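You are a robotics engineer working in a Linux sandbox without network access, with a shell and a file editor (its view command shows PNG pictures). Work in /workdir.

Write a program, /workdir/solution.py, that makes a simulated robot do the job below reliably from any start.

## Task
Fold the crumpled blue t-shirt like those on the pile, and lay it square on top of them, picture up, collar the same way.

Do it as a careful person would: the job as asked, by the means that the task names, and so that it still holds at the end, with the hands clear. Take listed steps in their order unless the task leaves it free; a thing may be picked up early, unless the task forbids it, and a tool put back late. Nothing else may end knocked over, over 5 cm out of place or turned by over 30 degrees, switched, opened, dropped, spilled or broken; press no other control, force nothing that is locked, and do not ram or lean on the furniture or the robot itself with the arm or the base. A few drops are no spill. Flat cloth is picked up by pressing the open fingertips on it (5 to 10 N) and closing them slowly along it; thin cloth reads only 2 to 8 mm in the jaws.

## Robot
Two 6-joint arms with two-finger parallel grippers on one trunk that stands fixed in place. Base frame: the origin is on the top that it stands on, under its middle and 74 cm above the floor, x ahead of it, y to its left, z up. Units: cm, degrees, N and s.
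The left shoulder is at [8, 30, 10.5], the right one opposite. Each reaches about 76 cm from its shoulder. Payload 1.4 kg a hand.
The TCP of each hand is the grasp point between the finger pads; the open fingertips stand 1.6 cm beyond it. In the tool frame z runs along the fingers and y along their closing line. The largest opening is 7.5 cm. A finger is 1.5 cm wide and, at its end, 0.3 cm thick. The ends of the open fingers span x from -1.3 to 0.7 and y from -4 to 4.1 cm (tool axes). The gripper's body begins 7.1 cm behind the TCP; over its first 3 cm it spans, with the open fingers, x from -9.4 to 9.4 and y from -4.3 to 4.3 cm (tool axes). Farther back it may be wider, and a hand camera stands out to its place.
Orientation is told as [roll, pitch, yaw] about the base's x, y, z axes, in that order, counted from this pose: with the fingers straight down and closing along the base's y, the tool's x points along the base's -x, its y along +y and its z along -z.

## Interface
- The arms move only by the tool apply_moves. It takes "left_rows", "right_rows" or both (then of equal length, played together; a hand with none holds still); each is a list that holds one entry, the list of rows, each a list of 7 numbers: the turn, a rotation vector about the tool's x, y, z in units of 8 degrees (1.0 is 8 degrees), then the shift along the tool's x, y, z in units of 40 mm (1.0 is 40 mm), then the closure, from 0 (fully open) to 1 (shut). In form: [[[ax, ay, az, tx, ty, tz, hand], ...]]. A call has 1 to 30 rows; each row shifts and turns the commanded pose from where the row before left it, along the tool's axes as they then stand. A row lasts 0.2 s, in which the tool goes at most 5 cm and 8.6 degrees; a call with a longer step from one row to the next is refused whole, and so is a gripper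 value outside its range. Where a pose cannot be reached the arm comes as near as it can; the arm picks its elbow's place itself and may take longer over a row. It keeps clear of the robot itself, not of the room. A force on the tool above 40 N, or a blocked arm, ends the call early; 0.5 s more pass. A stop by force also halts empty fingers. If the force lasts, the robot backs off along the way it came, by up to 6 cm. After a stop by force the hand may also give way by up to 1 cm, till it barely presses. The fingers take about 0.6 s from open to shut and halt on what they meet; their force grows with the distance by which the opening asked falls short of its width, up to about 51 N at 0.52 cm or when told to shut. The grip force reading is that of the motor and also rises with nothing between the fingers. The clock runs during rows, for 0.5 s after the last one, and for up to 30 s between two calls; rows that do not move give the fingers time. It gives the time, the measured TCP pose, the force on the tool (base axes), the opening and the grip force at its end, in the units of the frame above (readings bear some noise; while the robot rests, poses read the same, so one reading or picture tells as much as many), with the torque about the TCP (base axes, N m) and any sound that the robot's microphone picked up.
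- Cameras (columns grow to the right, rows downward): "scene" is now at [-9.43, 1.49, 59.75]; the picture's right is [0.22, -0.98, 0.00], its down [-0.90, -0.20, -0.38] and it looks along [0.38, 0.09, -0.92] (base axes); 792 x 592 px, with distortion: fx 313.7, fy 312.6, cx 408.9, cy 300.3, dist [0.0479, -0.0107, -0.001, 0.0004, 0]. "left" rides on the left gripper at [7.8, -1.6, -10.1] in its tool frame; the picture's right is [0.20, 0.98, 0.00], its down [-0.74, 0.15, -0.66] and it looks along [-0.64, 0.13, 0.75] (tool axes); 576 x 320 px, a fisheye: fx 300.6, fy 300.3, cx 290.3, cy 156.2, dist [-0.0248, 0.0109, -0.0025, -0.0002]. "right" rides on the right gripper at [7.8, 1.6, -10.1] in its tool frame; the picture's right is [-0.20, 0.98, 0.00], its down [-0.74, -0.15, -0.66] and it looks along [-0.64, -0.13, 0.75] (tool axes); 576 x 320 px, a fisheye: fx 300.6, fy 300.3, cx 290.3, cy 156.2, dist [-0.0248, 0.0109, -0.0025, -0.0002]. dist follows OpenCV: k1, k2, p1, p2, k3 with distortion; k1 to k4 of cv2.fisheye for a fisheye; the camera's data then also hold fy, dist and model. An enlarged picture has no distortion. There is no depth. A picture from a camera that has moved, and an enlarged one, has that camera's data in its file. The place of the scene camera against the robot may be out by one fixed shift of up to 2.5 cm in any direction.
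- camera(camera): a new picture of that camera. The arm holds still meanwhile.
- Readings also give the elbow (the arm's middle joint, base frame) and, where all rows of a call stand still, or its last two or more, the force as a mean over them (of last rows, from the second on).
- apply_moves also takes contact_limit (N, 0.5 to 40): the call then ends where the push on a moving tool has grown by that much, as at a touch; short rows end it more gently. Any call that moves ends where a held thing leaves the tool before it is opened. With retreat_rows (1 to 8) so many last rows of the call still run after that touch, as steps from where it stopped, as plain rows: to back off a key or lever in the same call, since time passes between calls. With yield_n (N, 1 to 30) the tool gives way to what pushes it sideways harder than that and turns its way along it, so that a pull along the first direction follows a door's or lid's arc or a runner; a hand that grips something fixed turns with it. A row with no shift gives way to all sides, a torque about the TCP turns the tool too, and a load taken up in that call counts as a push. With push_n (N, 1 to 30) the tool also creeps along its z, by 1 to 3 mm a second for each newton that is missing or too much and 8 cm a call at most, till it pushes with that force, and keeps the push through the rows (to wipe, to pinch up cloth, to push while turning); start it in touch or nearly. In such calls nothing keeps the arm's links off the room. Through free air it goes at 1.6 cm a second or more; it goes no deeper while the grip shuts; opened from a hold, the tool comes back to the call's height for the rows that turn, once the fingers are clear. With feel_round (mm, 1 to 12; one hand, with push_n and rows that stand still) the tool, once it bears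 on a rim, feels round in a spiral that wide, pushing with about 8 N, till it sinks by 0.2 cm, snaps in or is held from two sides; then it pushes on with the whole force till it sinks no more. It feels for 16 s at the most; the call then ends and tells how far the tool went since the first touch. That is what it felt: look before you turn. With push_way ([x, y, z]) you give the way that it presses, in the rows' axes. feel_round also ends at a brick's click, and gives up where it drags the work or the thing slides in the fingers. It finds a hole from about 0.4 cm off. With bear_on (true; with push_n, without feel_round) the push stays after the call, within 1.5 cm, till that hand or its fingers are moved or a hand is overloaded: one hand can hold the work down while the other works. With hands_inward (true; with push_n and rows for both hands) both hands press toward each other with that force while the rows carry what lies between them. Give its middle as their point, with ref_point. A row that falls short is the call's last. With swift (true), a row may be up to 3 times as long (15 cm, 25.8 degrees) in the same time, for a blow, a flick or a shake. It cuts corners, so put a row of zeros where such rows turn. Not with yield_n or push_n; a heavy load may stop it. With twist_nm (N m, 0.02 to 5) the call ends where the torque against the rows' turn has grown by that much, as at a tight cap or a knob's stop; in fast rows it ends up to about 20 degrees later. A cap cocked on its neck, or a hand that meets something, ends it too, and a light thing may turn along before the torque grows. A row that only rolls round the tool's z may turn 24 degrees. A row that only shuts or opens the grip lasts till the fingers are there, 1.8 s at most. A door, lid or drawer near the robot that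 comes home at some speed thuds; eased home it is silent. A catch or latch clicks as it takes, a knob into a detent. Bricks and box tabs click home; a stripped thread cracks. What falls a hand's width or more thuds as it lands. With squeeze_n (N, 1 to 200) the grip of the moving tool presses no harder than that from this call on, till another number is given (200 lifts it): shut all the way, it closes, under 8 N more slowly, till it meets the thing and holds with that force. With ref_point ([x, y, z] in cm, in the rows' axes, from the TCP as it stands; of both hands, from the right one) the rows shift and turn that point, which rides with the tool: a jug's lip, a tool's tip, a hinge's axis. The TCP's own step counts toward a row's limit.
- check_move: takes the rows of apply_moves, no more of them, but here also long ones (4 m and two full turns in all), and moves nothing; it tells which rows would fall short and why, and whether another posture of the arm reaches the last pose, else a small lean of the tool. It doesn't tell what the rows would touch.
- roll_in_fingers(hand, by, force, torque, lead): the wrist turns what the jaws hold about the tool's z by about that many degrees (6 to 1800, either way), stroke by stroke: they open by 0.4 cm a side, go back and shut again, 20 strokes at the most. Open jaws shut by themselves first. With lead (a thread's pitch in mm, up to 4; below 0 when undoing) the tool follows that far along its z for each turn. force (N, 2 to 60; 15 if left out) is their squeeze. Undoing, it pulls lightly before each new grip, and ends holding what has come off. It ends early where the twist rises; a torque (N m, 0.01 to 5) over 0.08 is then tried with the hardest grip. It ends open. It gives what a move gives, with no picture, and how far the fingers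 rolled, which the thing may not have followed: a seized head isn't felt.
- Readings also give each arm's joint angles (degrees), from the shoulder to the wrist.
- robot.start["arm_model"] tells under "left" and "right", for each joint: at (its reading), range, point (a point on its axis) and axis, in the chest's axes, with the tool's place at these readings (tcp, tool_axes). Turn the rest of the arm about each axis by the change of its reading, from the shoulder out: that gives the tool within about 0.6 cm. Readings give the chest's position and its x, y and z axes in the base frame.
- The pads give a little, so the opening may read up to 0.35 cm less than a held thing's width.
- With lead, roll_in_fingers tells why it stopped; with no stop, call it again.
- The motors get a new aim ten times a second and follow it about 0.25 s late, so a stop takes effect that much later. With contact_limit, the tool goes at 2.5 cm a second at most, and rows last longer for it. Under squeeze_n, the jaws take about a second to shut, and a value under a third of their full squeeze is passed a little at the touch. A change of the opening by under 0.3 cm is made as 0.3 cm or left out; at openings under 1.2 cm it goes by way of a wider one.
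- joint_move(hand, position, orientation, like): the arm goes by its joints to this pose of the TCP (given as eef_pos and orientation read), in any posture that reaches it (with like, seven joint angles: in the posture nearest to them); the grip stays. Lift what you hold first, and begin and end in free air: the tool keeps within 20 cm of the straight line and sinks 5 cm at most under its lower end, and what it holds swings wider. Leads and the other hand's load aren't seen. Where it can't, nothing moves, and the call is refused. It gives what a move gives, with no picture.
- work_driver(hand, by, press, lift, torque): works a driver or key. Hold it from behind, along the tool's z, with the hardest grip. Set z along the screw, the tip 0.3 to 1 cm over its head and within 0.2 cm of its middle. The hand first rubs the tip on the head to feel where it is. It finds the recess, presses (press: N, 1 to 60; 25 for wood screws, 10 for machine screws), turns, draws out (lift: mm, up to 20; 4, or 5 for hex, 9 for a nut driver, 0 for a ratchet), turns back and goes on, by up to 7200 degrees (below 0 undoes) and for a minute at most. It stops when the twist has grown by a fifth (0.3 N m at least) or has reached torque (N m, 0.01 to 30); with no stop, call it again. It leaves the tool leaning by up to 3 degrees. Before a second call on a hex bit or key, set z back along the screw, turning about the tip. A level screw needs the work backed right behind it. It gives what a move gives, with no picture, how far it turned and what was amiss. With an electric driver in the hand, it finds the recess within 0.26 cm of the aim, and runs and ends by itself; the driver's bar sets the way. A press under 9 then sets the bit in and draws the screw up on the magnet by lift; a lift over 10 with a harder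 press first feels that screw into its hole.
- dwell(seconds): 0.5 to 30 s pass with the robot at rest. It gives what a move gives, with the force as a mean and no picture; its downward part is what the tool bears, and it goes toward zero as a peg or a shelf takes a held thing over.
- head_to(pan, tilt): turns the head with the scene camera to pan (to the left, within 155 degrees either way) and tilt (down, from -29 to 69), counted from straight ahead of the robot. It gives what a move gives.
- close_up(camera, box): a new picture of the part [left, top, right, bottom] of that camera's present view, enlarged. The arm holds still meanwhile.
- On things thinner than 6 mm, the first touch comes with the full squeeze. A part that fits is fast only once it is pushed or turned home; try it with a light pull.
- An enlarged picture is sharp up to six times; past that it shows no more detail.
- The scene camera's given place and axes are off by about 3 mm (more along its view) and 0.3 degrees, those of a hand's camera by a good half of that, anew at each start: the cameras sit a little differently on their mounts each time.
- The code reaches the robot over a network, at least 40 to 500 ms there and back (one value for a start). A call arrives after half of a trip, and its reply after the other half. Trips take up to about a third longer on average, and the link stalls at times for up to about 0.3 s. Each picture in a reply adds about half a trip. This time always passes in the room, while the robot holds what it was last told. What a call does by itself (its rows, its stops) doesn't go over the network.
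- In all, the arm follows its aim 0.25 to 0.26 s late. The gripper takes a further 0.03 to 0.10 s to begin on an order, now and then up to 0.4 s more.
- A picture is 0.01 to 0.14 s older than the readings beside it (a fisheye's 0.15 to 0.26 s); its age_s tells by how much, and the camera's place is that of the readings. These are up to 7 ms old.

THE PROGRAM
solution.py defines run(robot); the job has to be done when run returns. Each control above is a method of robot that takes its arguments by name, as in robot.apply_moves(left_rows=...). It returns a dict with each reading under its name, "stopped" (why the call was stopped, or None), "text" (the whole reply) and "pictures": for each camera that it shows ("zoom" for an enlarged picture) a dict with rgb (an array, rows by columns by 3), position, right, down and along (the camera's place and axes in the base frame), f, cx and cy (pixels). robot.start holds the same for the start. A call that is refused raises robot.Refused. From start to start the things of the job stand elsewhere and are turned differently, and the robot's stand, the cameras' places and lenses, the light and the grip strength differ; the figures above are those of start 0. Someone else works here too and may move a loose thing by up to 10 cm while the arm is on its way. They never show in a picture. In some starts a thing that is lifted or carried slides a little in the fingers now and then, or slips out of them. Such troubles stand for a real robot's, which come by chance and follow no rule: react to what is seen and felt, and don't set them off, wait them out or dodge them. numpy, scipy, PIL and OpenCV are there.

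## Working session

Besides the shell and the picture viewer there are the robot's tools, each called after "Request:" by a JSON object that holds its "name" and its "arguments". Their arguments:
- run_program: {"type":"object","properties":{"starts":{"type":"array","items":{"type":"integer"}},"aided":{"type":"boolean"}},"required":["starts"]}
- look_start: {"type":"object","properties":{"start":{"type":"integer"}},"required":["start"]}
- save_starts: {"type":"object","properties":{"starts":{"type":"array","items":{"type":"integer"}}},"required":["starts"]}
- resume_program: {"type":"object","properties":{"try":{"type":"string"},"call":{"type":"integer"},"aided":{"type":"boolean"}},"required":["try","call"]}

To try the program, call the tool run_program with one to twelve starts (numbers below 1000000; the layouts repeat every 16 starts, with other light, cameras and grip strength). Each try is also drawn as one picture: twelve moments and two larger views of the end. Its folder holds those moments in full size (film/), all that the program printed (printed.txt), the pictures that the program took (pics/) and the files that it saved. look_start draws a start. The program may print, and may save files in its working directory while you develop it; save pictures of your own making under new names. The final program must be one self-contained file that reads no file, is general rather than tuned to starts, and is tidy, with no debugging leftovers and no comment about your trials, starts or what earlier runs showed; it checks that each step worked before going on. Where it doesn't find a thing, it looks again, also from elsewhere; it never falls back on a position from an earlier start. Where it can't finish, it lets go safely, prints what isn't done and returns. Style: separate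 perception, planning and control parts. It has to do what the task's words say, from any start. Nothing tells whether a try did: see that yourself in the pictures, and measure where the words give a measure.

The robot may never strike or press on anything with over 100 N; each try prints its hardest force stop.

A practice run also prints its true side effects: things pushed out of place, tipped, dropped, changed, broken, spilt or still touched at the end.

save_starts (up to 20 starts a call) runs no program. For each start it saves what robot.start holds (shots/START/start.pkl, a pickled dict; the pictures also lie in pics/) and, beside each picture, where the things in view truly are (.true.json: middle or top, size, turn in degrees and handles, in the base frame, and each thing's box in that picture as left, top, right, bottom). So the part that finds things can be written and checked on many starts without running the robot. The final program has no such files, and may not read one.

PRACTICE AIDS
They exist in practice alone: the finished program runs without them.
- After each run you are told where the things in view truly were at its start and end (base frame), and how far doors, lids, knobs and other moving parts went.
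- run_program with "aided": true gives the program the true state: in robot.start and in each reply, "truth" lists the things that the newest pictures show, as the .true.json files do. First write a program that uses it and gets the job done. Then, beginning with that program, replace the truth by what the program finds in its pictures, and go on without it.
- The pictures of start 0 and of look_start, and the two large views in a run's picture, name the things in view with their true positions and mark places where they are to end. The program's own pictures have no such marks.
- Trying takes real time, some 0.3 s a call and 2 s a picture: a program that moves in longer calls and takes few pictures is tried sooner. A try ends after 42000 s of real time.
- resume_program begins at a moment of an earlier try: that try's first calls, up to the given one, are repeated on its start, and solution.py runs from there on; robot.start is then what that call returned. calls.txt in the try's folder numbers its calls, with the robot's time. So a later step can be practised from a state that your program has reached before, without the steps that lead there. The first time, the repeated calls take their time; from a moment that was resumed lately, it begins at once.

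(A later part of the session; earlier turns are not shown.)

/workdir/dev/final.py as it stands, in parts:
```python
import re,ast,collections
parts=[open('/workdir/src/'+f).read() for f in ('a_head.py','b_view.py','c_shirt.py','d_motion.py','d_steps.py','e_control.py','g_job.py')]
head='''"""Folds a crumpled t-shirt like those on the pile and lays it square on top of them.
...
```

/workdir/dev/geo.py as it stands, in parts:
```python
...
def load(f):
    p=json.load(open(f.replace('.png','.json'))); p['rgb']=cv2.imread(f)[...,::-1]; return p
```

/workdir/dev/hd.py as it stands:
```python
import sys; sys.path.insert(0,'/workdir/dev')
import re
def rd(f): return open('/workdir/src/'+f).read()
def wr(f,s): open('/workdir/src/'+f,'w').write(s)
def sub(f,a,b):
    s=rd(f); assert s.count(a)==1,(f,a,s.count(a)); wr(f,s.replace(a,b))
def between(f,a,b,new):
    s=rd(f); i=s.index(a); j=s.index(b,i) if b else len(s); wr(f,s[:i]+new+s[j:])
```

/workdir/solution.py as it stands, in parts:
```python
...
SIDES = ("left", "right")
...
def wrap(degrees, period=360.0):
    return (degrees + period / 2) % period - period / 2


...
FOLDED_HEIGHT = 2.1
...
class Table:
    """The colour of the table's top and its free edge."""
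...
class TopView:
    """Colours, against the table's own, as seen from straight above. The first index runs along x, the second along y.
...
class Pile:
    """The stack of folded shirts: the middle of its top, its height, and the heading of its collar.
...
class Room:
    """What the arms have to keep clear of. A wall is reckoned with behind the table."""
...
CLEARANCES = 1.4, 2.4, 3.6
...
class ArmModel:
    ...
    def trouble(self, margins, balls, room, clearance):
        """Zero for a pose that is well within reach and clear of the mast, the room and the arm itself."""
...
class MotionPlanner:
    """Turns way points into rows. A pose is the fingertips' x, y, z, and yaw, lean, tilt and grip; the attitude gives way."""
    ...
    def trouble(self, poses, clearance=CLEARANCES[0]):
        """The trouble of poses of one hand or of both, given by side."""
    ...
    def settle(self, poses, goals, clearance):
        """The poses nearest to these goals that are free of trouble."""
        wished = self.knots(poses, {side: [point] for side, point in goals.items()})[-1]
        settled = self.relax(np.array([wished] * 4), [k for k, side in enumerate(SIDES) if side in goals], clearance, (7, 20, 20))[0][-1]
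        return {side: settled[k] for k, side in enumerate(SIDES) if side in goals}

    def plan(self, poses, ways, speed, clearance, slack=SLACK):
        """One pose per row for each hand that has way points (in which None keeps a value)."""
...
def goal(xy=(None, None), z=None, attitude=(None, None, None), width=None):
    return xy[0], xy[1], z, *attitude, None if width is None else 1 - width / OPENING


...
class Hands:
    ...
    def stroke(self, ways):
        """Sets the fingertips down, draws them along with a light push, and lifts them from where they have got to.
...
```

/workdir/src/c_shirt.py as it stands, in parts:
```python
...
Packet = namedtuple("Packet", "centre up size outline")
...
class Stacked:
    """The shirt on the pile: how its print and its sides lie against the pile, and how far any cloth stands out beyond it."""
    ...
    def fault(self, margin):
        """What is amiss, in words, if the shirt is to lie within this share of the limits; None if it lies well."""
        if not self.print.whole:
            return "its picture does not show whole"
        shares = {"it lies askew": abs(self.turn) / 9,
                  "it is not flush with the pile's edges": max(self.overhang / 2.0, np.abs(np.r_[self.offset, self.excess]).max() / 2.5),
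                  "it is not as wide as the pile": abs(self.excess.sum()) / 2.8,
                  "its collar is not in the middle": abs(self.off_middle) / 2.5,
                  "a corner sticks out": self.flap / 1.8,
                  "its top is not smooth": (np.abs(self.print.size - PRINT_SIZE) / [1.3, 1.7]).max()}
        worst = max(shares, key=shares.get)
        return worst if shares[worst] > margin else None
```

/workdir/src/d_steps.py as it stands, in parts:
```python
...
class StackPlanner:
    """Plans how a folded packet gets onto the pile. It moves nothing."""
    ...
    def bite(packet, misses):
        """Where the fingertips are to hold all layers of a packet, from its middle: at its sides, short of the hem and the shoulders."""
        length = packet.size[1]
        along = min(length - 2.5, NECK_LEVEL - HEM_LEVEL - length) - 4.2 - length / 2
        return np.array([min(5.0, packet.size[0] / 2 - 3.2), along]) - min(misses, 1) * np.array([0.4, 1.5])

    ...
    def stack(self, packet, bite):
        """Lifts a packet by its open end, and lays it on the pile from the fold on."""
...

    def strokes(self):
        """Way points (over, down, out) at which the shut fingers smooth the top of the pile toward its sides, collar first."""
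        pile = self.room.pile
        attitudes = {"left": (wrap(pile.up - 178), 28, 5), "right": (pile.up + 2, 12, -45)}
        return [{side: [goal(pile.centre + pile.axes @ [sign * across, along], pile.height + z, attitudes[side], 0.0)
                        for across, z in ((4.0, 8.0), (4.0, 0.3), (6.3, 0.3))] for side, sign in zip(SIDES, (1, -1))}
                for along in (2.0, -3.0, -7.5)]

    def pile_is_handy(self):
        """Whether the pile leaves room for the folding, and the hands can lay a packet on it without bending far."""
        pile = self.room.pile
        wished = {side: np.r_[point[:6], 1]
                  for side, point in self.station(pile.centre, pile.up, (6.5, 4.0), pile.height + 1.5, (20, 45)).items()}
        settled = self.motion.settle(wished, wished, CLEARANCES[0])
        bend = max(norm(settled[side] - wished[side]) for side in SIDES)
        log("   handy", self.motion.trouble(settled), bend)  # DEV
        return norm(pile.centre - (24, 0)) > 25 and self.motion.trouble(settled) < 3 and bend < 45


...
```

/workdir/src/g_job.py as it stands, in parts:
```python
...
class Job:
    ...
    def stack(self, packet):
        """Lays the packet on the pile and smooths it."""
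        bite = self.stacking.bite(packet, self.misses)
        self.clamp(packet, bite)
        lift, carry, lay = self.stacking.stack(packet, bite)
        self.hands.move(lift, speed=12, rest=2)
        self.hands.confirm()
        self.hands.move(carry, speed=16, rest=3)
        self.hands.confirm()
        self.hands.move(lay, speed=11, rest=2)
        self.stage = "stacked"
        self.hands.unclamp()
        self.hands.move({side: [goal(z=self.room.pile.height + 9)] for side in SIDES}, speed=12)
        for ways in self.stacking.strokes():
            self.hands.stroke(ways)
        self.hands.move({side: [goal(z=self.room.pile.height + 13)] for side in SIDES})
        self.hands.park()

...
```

```bash
cd /workdir; python3 - <<'EOF'
exec(open('dev/hd.py').read())
sub('c_shirt.py','/ [1.3, 1.7]).max()}','/ [2.0, 1.7]).max()}')
between('d_steps.py','    def strokes(self):','    def pile_is_handy','''    def stroke(self, along):
        """Way points (over, down, out) at which the shut fingers smooth the top of the pile toward its sides, in one attitude."""
        pile = self.room.pile
        attitudes = {"left": (wrap(pile.up - 178), 28, 5), "right": (pile.up + 2, 12, -45)}
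        places = {side: [pile.centre + pile.axes @ [sign * across, along] for across in (4.0, 4.0, 6.3)]
                  for side, sign in zip(SIDES, (1, -1))}
        wished = {side: np.r_[places[side][0], pile.height + 3, attitudes[side], 1] for side in SIDES}
        return {side: [goal(xy, pile.height + z, pose[3:6], 0.0) for xy, z in zip(places[side], (8.0, 0.3, 0.3))]
                for side, pose in self.motion.settle(wished, wished, CLEARANCES[0]).items()}

''')
sub('g_job.py','''        for ways in self.stacking.strokes():
            self.hands.stroke(ways)
''','''        for along in (2.0, -3.0, -7.5):
            self.hands.stroke(self.stacking.stroke(along))
''')
EOF
python3 dev/final.py; cat > dev/t_stroke.py <<'EOF'
import pickle,time,glob
exec(open('/workdir/solution.py').read())
np.set_printoptions(precision=1,suppress=True,linewidth=200)
start=pickle.load(open('/workdir/shots/0/start.pkl','rb'))
for f in ['056_start114/look26','056_start101/look25','059_start1002/look02','056_start317/look12']:
    d=pickle.load(open(f'/workdir/runs/{f}.pkl','rb'))
    room=Room(); t=Table.__new__(Table); t.white,t.edge=d['white'],d['edge']; room.table=t
    p=Pile.__new__(Pile); p.__dict__.update(d['pile']); room.pile=p
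    m=MotionPlanner(start,room); sp=StackPlanner(m); print(f,p.centre,sp.pile_is_handy())
    S=Stacked(TopView(d['pics'][-1][0],t,p.centre-22,p.centre+22,10,p.height+FOLDED_HEIGHT),p); print('  review',S.fault(0.72))
    for along in (2,-3,-7.5):
        w=sp.stroke(along); pose={s:np.array(w[s][0],float) for s in SIDES}; out=[]
        for part in (slice(0,1),slice(1,2),slice(1,3)):
            path=m.plan(pose,{s:w[s][part] for s in SIDES},10,1.4); pose={s:path[s][-1] for s in SIDES}; out+=[pose['left'][3:6].round(),pose['right'][3:6].round(),round(float(m.trouble(path).max()),1)]
        print('  ',along,*out)
    pk=Packet(np.array([30,9.]),90.,np.array([18,23.]),None); bite=sp.bite(pk,0); lift,carry,lay=sp.stack(pk,bite)
    pose={s:np.r_[np.array(carry[s][0][:6],float),1] for s in SIDES}; pose=m.settle(pose,pose,1.4)
    path=m.plan(pose,lay,11,1.4); print('   lay',path['left'][-1],path['right'][-1],'wished',np.array(lay['right'][-1][3:6]))
EOF
python3 dev/t_stroke.py
```

```text
unused: ['_', '__init__', 'run']
undefined: []
1657 lines; longest 139
056_start114/look26 [42.9 21.7] True
  review None
   2 [-43.  28.   4.] [137.  12. -50.] 0.0 [-43.  28.   4.] [137.  12. -50.] 0.0 [-43.  28.   4.] [137.  12. -50.] 0.0
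   -3 [-43.  28.   4.] [137.  12. -50.] 0.0 [-43.  28.   4.] [137.  12. -50.] 0.0 [-43.  28.   4.] [137.  12. -50.] 0.0
   -7.5 [-43.  28.   4.] [137.  12. -50.] 0.0 [-43.  28.   4.] [137.  12. -50.] 0.0 [-43.  28.   4.] [137.  12. -50.] 0.0
   lay [ 43.7  30.2   5.7 -39.9  15.1 -20.    1. ] [ 35.4  20.3   5.7 140.   10.  -45.    1. ] wished [140.  10. -45.]
056_start101/look25 [46.1 25. ] True
  review None
   2 [-39.  28.   4.] [141.  12. -50.] 0.0 [-39.  28.   4.] [141.  12. -50.] 0.0 [-39.  28.   4.] [141.  12. -50.] 0.0
   -3 [-39.  28.   4.] [141.  12. -50.] 0.0 [-39.  28.   4.] [141.  12. -50.] 0.0 [-39.  28.   4.] [141.  12. -50.] 0.0
   -7.5 [-39.  28.   4.] [141.  12. -50.] 0.0 [-39.  28.   4.] [141.  12. -50.] 0.0 [-39.  28.   4.] [141.  12. -50.] 0.0
   lay [ 46.4  33.6   5.7 -35.9  15.  -20.    1. ] [ 38.8  23.1   5.7 144.1  10.  -45.    1. ] wished [144.1  10.  -45. ]
059_start1002/look02 [53.5 32. ] True
  review None
   2 [-40.  28.   5.] [141.  14. -62.] 0.0 [-40.  28.   5.] [140.  13. -59.] 0.0 [-40.  28.   5.] [140.  13. -59.] 0.0
   -3 [-40.  28.   5.] [140.  13. -61.] 0.0 [-40.  28.   5.] [140.  12. -57.] 0.0 [-40.  28.   5.] [140.  12. -57.] 0.0
   -7.5 [-40.  32.   8.] [139.  12. -61.] 0.0 [-40.  28.   5.] [139.  12. -57.] 0.0 [-40.  29.   5.] [139.  12. -57.] 0.0
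   lay [ 54.7  40.5   5.7 -33.1  34.1 -19.8   1. ] [ 46.   31.    5.7 123.6  35.6 -49.2   1. ] wished [137.5  10.  -45. ]
056_start317/look12 [55.8 15.6] True
  review a corner sticks out
   2 [-56.  29.   4.] [124.  12. -50.] 0.0 [-56.  28.   4.] [124.  12. -50.] 0.0 [-56.  28.   4.] [124.  12. -50.] 0.0
   -3 [-52.  35.   6.] [123.  10. -53.] 0.0 [-55.  31.   4.] [124.  11. -50.] 0.0 [-54.  33.   4.] [124.  11. -50.] 0.0
   -7.5 [-51.  41.   7.] [124.   5. -57.] 0.0 [-54.  37.   6.] [124.   7. -54.] 0.0 [-54.  39.   6.] [124.   7. -54.] 0.0
   lay [ 59.3  23.5   5.7 -40.2  35.  -18.7   1. ] [ 48.3  16.8   5.7 121.3  10.  -45.    1. ] wished [121.3  10.  -45. ]
```

```bash
cd /workdir && md5sum solution.py final_057.py && cp solution.py final_060.py && rm -rf src_060 && cp -r src src_060 && wc -l solution.py && python3 -c "import ast;ast.parse(open('solution.py').read())" && ls && df -h . | tail -1
```

```text
e86d3df8564b4e360c39505adc603bba  solution.py
39ef1c209c47f0a0a981c3e8b82aadd1  final_057.py
1657 solution.py
__pycache__
dev
final_057.py
final_060.py
pics
runs
shots
solution.py
src
src_026
src_030
src_035
src_037
src_038
src_039
src_040
src_041
src_045
src_046
src_049
src_053
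src_054
src_056
src_057
src_060
src_old
start0
/dev/vda        252G  6.9G   75G   9% /
```

```bash
cd /workdir && diff final_057.py solution.py
```

```text
396,397c396,397
<             return self.line(-1, 6.9, 7.4)
<         return self.line(1, 7.3, 8.0) if self.far is None and self.points()[:, 0].min() > self.near - 3.5 else None
---
>             return self.line(-1, 6.9, 7.1)
>         return self.line(1, 7.3, 7.6) if self.far is None and self.points()[:, 0].min() > self.near - 3.5 else None
437c437,439
<     """The shirt on the pile: where its print lies against that of the pile, and how far any cloth stands out beyond the pile."""
---
>     """The shirt on the pile: how its print and its sides lie against the pile, and how far any cloth stands out beyond it."""
> 
>     ACROSS, ALONG = np.arange(5, 16, 0.1), np.arange(-8, 8.6, 0.25)
441a444,445
>         if not self.print.whole:
>             return
444,446c448,467
<         if self.print.whole:
<             self.turn = wrap(self.print.up - pile.up)
<             self.offset = (self.print.centre - pile.print_centre) @ pile.axes
---
>         sides = np.array([self.side(view, pile, sign) for sign in (-1, 1)])
>         slope, middle = np.polyfit(self.ALONG, (sides[1] - sides[0]) / 2, 1)
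>         across, along = (self.print.centre - pile.print_centre) @ pile.axes
>         self.turn = (wrap(self.print.up - pile.up) - np.degrees(slope)) / 2
>         self.offset, self.off_middle = np.array([middle, along]), across - middle
>         self.excess = sides.max(1) - FOLDED_SIZE[0] / 2
>         self.flap = max((sides[:, k] - sides[:, k - 24:k - 12].max(1)).max() for k in np.flatnonzero(self.ALONG > 0))
> 
>     def side(self, view, pile, sign):
>         """How far from the pile's middle the top shirt ends at one side (sign 1: the orange one), from its fold to its shoulder.
> 
>         The side that faces the camera shows as a step of shade against the pile, the other one against the table."""
>         xy = pile.centre + np.stack(np.meshgrid(sign * self.ACROSS, self.ALONG), -1) @ pile.axes.T
>         facing = sign * (view.eye[:2] - pile.centre) @ pile.axes[:, 0] > 0
>         shade = ndimage.gaussian_filter(np.log(view.at(view.colour[..., 2], xy) + 0.02), 0.7)
>         step = ndimage.maximum_filter1d(shade, 7, origin=3) - shade > 0.22
>         plain = ndimage.minimum_filter1d(view.at(view.blue, xy), 9, origin=4) > 0.5
>         beyond = ((view.at(view.cloth, xy) < 0.5) | (step & plain & facing)) & (self.ACROSS >= 7)
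>         ends = view.on_level(xy[np.arange(len(xy)), beyond.argmax(1)], pile.height + (0.5 if facing else 2.8))
>         return ndimage.median_filter(sign * (ends - pile.centre) @ pile.axes[:, 0], 3)
452,458c473,480
<         if abs(self.turn) > 10 * margin:
<             return "it lies askew"
<         if self.overhang > 2.0 * margin or np.abs(self.offset).max() > 2.5 * margin:
<             return "it is not flush with the pile's edges"
<         if (np.abs(self.print.size - PRINT_SIZE) / [1.1, 1.7]).max() > margin:
<             return "its top is not smooth"
<         return None
---
>         shares = {"it lies askew": abs(self.turn) / 9,
>                   "it is not flush with the pile's edges": max(self.overhang / 2.0, np.abs(np.r_[self.offset, self.excess]).max() / 2.5),
>                   "it is not as wide as the pile": abs(self.excess.sum()) / 2.8,
>                   "its collar is not in the middle": abs(self.off_middle) / 2.5,
>                   "a corner sticks out": self.flap / 1.8,
>                   "its top is not smooth": (np.abs(self.print.size - PRINT_SIZE) / [2.0, 1.7]).max()}
>         worst = max(shares, key=shares.get)
>         return worst if shares[worst] > margin else None
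851c873,875
<     LAYING_SHIFT, LAYING_TURN = np.array([0.8, 0.6]), 4.0
---
>     # The hands aim so far off the pile's middle, and turned by so much at these distances ahead, as the packet drags and the arms give.
>     LAYING_SHIFT = np.array([0.6, 0.7])
>     LAYING_TURN = (46.0, 54.0), (5.0, -0.5)
854a879,884
>         self.shift, self.turn = self.LAYING_SHIFT, 0.0
> 
>     def correct(self, offset, turn):
>         """Aims the next packet against a part of the error with which the last one came to lie."""
>         self.shift = self.shift - 0.5 * np.clip(offset, -2.5, 2.5)
>         self.turn -= 0.3 * np.clip(turn, -10, 10)
888c918,919
<         centre, up = pile.centre + pile.axes @ self.LAYING_SHIFT, packet.up + wrap(pile.up + self.LAYING_TURN - packet.up)
---
>         turn = self.turn + np.interp(pile.centre[0], *self.LAYING_TURN)
>         centre, up = pile.centre + pile.axes @ self.shift, packet.up + wrap(pile.up + turn - packet.up)
895,896c926,927
<     def strokes(self):
<         """Way points (over, down, out) at which the shut fingers smooth the top of the pile toward its sides, collar first."""
---
>     def stroke(self, along):
>         """Way points (over, down, out) at which the shut fingers smooth the top of the pile toward its sides, in one attitude."""
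899,901c930,934
<         return [{side: [goal(pile.centre + pile.axes @ [sign * across, along], pile.height + z, attitudes[side], 0.0)
<                         for across, z in ((4.0, 8.0), (4.0, 0.3), (6.3, 0.3))] for side, sign in zip(SIDES, (1, -1))}
<                 for along in (2.0, -3.0, -7.5)]
---
>         places = {side: [pile.centre + pile.axes @ [sign * across, along] for across in (4.0, 4.0, 6.3)]
>                   for side, sign in zip(SIDES, (1, -1))}
>         wished = {side: np.r_[places[side][0], pile.height + 3, attitudes[side], 1] for side in SIDES}
>         return {side: [goal(xy, pile.height + z, pose[3:6], 0.0) for xy, z in zip(places[side], (8.0, 0.3, 0.3))]
>                 for side, pose in self.motion.settle(wished, wished, CLEARANCES[0]).items()}
1499,1500c1532,1533
<         for ways in self.stacking.strokes():
<             self.hands.stroke(ways)
---
>         for along in (2.0, -3.0, -7.5):
>             self.hands.stroke(self.stacking.stroke(along))
1522a1556,1557
>             if not self.steps.failed:
>                 self.stacking.correct(stacked.offset, stacked.turn)
1596c1631
<             except Setback as setback:
---
>             except Setback:
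```

Request:
{"name": "run_program", "arguments": {"starts": [1014,1015,1016,1017,1018,1019,1020,1021,1022,1023,1024,1025], "aided": false}}

```text
start 1014: the program ran to its end; ended at 253 s after 155 calls; force stops 0; side effects: none; picture: runs/060_start1014/film.png
truly, at the start (base frame, cm): blue t-shirt middle [19.8, -5.7, 2.4], its own corners (two of the hem, then the upper outer ends) [[17.8, -8.0, 0.1], [20.3, -7.7, 0.1], [22.6, -1.0, 0.1], [23.0, -13.3, 0.7]], the middle of its top edge [16.4, -0.7, 1.0], 24% lying open; folded blue t-shirt middle [46.2, 25.2, 3.1], turned 46.0 degrees; folded blue t-shirt middle [46.9, 25.7, 1.0], turned 44.0 degrees
truly, at the end (base frame, cm): blue t-shirt middle [47.5, 24.7, 5.6], its own corners (two of the hem, then the upper outer ends) [[37.0, 29.9, 4.9], [44.1, 35.6, 4.8], [42.9, 27.2, 5.3], [47.7, 30.0, 5.3]], the middle of its top edge [40.1, 32.6, 4.9], 25% lying open; folded blue t-shirt middle [46.2, 25.2, 3.1], turned 46.0 degrees; folded blue t-shirt middle [46.9, 25.7, 1.0], turned 44.0 degrees
Done: the shirt lies folded on the pile.

start 1015: the program ran to its end; ended at 925 s after 462 calls; force stops 0; side effects: none; picture: runs/060_start1015/film.png
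truly, at the start (base frame, cm): blue t-shirt middle [22.9, -8.0, 2.4], its own corners (two of the hem, then the upper outer ends) [[21.1, -10.5, 0.1], [23.5, -10.0, 0.1], [25.2, -3.1, 0.1], [26.8, -15.3, 0.7]], the middle of its top edge [19.0, -3.4, 1.0], 23% lying open; folded blue t-shirt middle [46.2, 25.2, 3.1], turned 46.0 degrees; folded blue t-shirt middle [46.9, 25.7, 1.0], turned 44.0 degrees
truly, at the end (base frame, cm): blue t-shirt middle [47.3, 24.7, 5.5], its own corners (two of the hem, then the upper outer ends) [[38.0, 29.1, 4.3], [44.0, 34.6, 4.8], [43.0, 27.1, 5.9], [48.5, 30.2, 5.1]], the middle of its top edge [39.1, 32.5, 4.6], 26% lying open; folded blue t-shirt middle [46.3, 25.2, 3.1], turned 46.0 degrees; folded blue t-shirt middle [46.9, 25.7, 1.0], turned 44.0 degrees
Done: the shirt lies folded on the pile.

start 1016: the program ran to its end; ended at 1061 s after 653 calls; force stops 0; side effects: none; picture: runs/060_start1016/film.png
truly, at the start (base frame, cm): blue t-shirt middle [32.6, 6.7, 2.4], its own corners (two of the hem, then the upper outer ends) [[31.2, 4.1, 0.1], [33.6, 4.9, 0.1], [34.2, 11.9, 0.1], [37.5, 0.1, 0.7]], the middle of its top edge [28.2, 10.8, 1.0], 23% lying open; folded blue t-shirt middle [53.3, 32.3, 3.1], turned 46.0 degrees; folded blue t-shirt middle [54.0, 32.8, 1.0], turned 44.0 degrees
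truly, at the end (base frame, cm): blue t-shirt middle [53.4, 31.4, 5.4], its own corners (two of the hem, then the upper outer ends) [[42.6, 34.7, 4.9], [53.9, 41.1, 6.3], [48.4, 30.8, 5.7], [53.7, 36.9, 4.8]], the middle of its top edge [45.9, 39.7, 4.3], 27% lying open; folded blue t-shirt middle [53.0, 32.2, 3.1], turned 47.0 degrees; folded blue t-shirt middle [53.8, 32.7, 1.0], turned 44.0 degrees
Done: the shirt lies folded on the pile.

start 1017: the program ran to its end; ended at 549 s after 331 calls; force stops 0; side effects: none; picture: runs/060_start1017/film.png
truly, at the start (base frame, cm): blue t-shirt middle [33.7, 6.9, 2.4], its own corners (two of the hem, then the upper outer ends) [[32.5, 4.2, 0.1], [34.8, 5.2, 0.1], [34.9, 12.3, 0.1], [39.2, 0.7, 0.7]], the middle of its top edge [28.9, 10.6, 1.0], 23% lying open; folded blue t-shirt middle [53.3, 32.3, 3.1], turned 46.0 degrees; folded blue t-shirt middle [54.0, 32.8, 1.0], turned 44.0 degrees
truly, at the end (base frame, cm): blue t-shirt middle [54.2, 30.5, 5.3], its own corners (two of the hem, then the upper outer ends) [[43.0, 32.4, 5.4], [50.2, 39.1, 4.5], [50.2, 31.8, 5.2], [52.9, 36.3, 4.8]], the middle of its top edge [46.3, 38.4, 4.3], 28% lying open; folded blue t-shirt middle [53.0, 32.1, 3.1], turned 47.0 degrees; folded blue t-shirt middle [53.6, 32.7, 1.0], turned 44.0 degrees
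Done: the shirt lies folded on the pile.

start 1018: the program ran to its end; ended at 859 s after 519 calls; force stops 0; side effects: none; picture: runs/060_start1018/film.png
truly, at the start (base frame, cm): blue t-shirt middle [30.0, 9.1, 2.4], its own corners (two of the hem, then the upper outer ends) [[28.1, 6.7, 0.1], [30.6, 7.1, 0.1], [32.6, 13.9, 0.1], [33.6, 1.6, 0.7]], the middle of its top edge [26.4, 13.9, 1.0], 23% lying open; folded blue t-shirt middle [53.3, 32.3, 3.1], turned 46.0 degrees; folded blue t-shirt middle [54.0, 32.8, 1.0], turned 44.0 degrees
truly, at the end (base frame, cm): blue t-shirt middle [53.5, 31.2, 5.4], its own corners (two of the hem, then the upper outer ends) [[43.6, 32.0, 5.4], [51.1, 42.5, 4.6], [50.6, 34.8, 4.6], [48.6, 35.7, 5.4]], the middle of its top edge [45.8, 38.9, 4.3], 29% lying open; folded blue t-shirt middle [52.8, 32.1, 3.1], turned 46.0 degrees; folded blue t-shirt middle [53.4, 32.6, 1.0], turned 44.0 degrees
Done: the shirt lies folded on the pile.

start 1019: the program ran to its end; ended at 496 s after 300 calls; force stops 0; side effects: none; picture: runs/060_start1019/film.png
truly, at the start (base frame, cm): blue t-shirt middle [21.3, 5.4, 2.4], its own corners (two of the hem, then the upper outer ends) [[19.6, 2.9, 0.1], [22.0, 3.5, 0.1], [23.3, 10.5, 0.1], [25.6, -1.6, 0.7]], the middle of its top edge [17.1, 9.8, 1.0], 23% lying open; folded blue t-shirt middle [46.2, 25.2, 3.1], turned 46.0 degrees; folded blue t-shirt middle [46.9, 25.7, 1.0], turned 44.0 degrees
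truly, at the end (base frame, cm): blue t-shirt middle [47.9, 25.0, 5.4], its own corners (two of the hem, then the upper outer ends) [[38.2, 29.9, 4.3], [44.0, 33.5, 5.3], [42.0, 27.0, 5.6], [47.7, 31.1, 5.3]], the middle of its top edge [39.4, 31.4, 5.2], 25% lying open; folded blue t-shirt middle [46.3, 25.2, 3.1], turned 46.0 degrees; folded blue t-shirt middle [46.9, 25.7, 1.0], turned 44.0 degrees
Done: the shirt lies folded on the pile.

start 1020: the program ran to its end; ended at 1489 s after 757 calls; force stops 0; side effects: none; picture: runs/060_start1020/film.png
truly, at the start (base frame, cm): blue t-shirt middle [30.0, 8.8, 2.4], its own corners (two of the hem, then the upper outer ends) [[27.6, 7.0, 0.1], [30.0, 6.7, 0.1], [33.6, 12.9, 0.1], [31.7, 0.8, 0.7]], the middle of its top edge [27.6, 14.4, 1.0], 23% lying open; folded blue t-shirt middle [53.3, 32.3, 3.1], turned 46.0 degrees; folded blue t-shirt middle [54.0, 32.8, 1.0], turned 44.0 degrees
truly, at the end (base frame, cm): blue t-shirt middle [53.7, 32.6, 5.4], its own corners (two of the hem, then the upper outer ends) [[44.1, 35.7, 4.6], [51.2, 42.5, 4.6], [47.2, 35.2, 5.3], [47.4, 35.6, 5.5]], the middle of its top edge [45.3, 40.3, 4.3], 30% lying open; folded blue t-shirt middle [53.3, 32.3, 3.1], turned 46.0 degrees; folded blue t-shirt middle [54.0, 32.8, 1.0], turned 44.0 degrees
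Done: the shirt lies folded on the pile.

start 1021: the program ran to its end; ended at 1177 s after 715 calls; force stops 0; side effects: none; picture: runs/060_start1021/film.png
truly, at the start (base frame, cm): blue t-shirt middle [30.7, -16.6, 2.4], its own corners (two of the hem, then the upper outer ends) [[27.7, -16.1, 0.1], [29.3, -18.1, 0.1], [36.2, -16.4, 0.1], [26.1, -23.4, 0.7]], the middle of its top edge [33.1, -11.0, 1.0], 23% lying open; folded blue t-shirt middle [70.5, -14.9, 3.1], turned 1.0 degrees; folded blue t-shirt middle [71.3, -15.0, 1.0], turned -1.0 degrees
truly, at the end (base frame, cm): blue t-shirt middle [70.1, -16.5, 5.8], its own corners (two of the hem, then the upper outer ends) [[64.6, -7.0, 4.3], [76.1, -8.8, 5.0], [72.3, -13.5, 4.7], [70.6, -13.8, 5.3]], the middle of its top edge [70.0, -6.2, 4.4], 26% lying open
Done: the shirt lies folded on the pile.

start 1022: the program ran to its end; ended at 548 s after 339 calls; force stops 0; side effects: none; picture: runs/060_start1022/film.png
truly, at the start (base frame, cm): blue t-shirt middle [19.0, 5.9, 2.4], its own corners (two of the hem, then the upper outer ends) [[16.6, 4.1, 0.1], [19.0, 3.8, 0.1], [22.8, 9.8, 0.1], [20.5, -2.2, 0.7]], the middle of its top edge [16.8, 11.5, 1.0], 23% lying open; folded blue t-shirt middle [46.2, 25.2, 3.1], turned 46.0 degrees; folded blue t-shirt middle [46.9, 25.7, 1.0], turned 44.0 degrees
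truly, at the end (base frame, cm): blue t-shirt middle [47.2, 24.1, 5.4], its own corners (two of the hem, then the upper outer ends) [[38.4, 26.5, 4.6], [42.9, 33.5, 4.3], [40.0, 25.4, 5.9], [45.9, 29.7, 4.7]], the middle of its top edge [39.0, 32.3, 4.3], 28% lying open; folded blue t-shirt middle [46.1, 25.1, 3.1], turned 46.0 degrees; folded blue t-shirt middle [46.8, 25.6, 1.0], turned 44.0 degrees
Done: the shirt lies folded on the pile.

start 1023: the program ran to its end; ended at 926 s after 578 calls; force stops 0; side effects: none; picture: runs/060_start1023/film.png
truly, at the start (base frame, cm): blue t-shirt middle [25.3, 0.3, 2.4], its own corners (two of the hem, then the upper outer ends) [[24.9, -2.7, 0.1], [26.8, -1.0, 0.1], [24.8, 5.8, 0.1], [32.3, -4.0, 0.7]], the middle of its top edge [19.6, 2.5, 1.0], 23% lying open; folded blue t-shirt middle [46.2, 25.2, 3.1], turned 46.0 degrees; folded blue t-shirt middle [46.9, 25.7, 1.0], turned 44.0 degrees
truly, at the end (base frame, cm): blue t-shirt middle [46.9, 23.8, 5.4], its own corners (two of the hem, then the upper outer ends) [[36.2, 28.0, 4.3], [43.1, 34.3, 5.0], [41.6, 26.6, 5.7], [46.6, 27.6, 5.0]], the middle of its top edge [37.8, 29.9, 4.7], 27% lying open; folded blue t-shirt middle [46.3, 25.2, 3.1], turned 46.0 degrees; folded blue t-shirt middle [46.9, 25.7, 1.0], turned 44.0 degrees
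Done: the shirt lies folded on the pile.

start 1024: the program ran to its end; ended at 316 s after 153 calls; force stops 0; side effects: none; picture: runs/060_start1024/film.png
truly, at the start (base frame, cm): blue t-shirt middle [20.4, -3.6, 2.4], its own corners (two of the hem, then the upper outer ends) [[18.2, -5.6, 0.1], [20.7, -5.6, 0.1], [23.6, 0.8, 0.1], [22.9, -11.4, 0.7]], the middle of its top edge [17.5, 1.7, 1.0], 23% lying open; folded blue t-shirt middle [42.7, 21.7, 3.1], turned 46.0 degrees; folded blue t-shirt middle [43.3, 22.2, 1.0], turned 44.0 degrees
truly, at the end (base frame, cm): blue t-shirt middle [43.3, 20.9, 5.4], its own corners (two of the hem, then the upper outer ends) [[30.9, 22.9, 4.8], [40.8, 33.4, 5.2], [37.7, 23.0, 5.0], [45.2, 26.4, 5.1]], the middle of its top edge [35.7, 28.8, 4.3], 27% lying open; folded blue t-shirt middle [42.7, 21.7, 3.1], turned 46.0 degrees; folded blue t-shirt middle [43.4, 22.2, 1.0], turned 44.0 degrees
Done: the shirt lies folded on the pile.

start 1025: the program ran to its end; ended at 277 s after 166 calls; force stops 0; side effects: none; picture: runs/060_start1025/film.png
truly, at the start (base frame, cm): blue t-shirt middle [26.2, -1.0, 2.4], its own corners (two of the hem, then the upper outer ends) [[25.0, -3.8, 0.1], [27.2, -2.8, 0.1], [27.3, 4.3, 0.1], [31.7, -7.2, 0.7]], the middle of its top edge [21.3, 2.6, 1.0], 24% lying open; folded blue t-shirt middle [46.2, 25.2, 3.1], turned 46.0 degrees; folded blue t-shirt middle [46.9, 25.7, 1.0], turned 44.0 degrees
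truly, at the end (base frame, cm): blue t-shirt middle [47.1, 24.5, 5.5], its own corners (two of the hem, then the upper outer ends) [[37.9, 28.5, 4.3], [43.8, 34.5, 5.8], [44.2, 27.7, 5.2], [43.0, 23.2, 6.1]], the middle of its top edge [38.3, 31.8, 4.3], 27% lying open; folded blue t-shirt middle [46.2, 25.2, 3.1], turned 46.0 degrees; folded blue t-shirt middle [46.9, 25.7, 1.0], turned 44.0 degrees
Done: the shirt lies folded on the pile.
```

```bash
cd /workdir && python3 dev/judge.py '060_*' && python3 dev/judge2.py 6.5 '060_*' && ls pics/j*.png pics/t.png
```

```text
start1014 pile [46.66 25.06] up 135.8 h 4.2 True over 0.8 turn -1.2 off [ 0.77 -1.24] size [12.75  7.15]
start1015 pile [46.38 24.94] up 136.9 h 4.2 True over 0.0 turn -4.5 off [ 0.26 -0.65] size [12.02  7.66]
start1016 pile [53.94 32.09] up 135.2 h 4.2 True over 0.1 turn -2.4 off [0.03 0.47] size [12.82  7.88]
start1017 pile [53.31 32.03] up 138.2 h 4.2 True over 0.0 turn -0.6 off [-0.21 -0.78] size [12.37  7.88]
start1018 pile [53.67 31.83] up 138.8 h 4.2 True over 0.6 turn -0.9 off [-0.01  0.6 ] size [12.73  7.96]
start1019 pile [46.52 24.86] up 135.6 h 4.2 True over 0.0 turn 0.9 off [ 0.41 -1.63] size [12.61  7.13]
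start1020 pile [53.54 31.94] up 136.5 h 4.2 True over 1.3 turn -0.8 off [0.07 0.82] size [12.6   7.63]
start1021 pile [ 70.97 -14.79] up 91.7 h 4.2 True over 2.5 turn -0.2 off [ 0.16 -1.56] size [15.47  8.3 ]
start1022 pile [46.78 24.97] up 135.0 h 4.2 True over 0.0 turn -0.2 off [0.21 0.  ] size [12.97  7.68]
start1023 pile [46.67 25.32] up 135.9 h 4.2 True over 0.0 turn 2.1 off [-0.92 -1.25] size [11.81  7.95]
start1024 pile [42.76 21.55] up 136.5 h 4.2 True over 0.6 turn -4.4 off [ 0.57 -0.71] size [12.    7.59]
start1025 pile [46.61 24.83] up 137.0 h 4.2 True over 0.8 turn 0.8 off [ 0.38 -0.3 ] size [11.9   7.68]
pics/j0.png
pics/j1.png
pics/t.png
```

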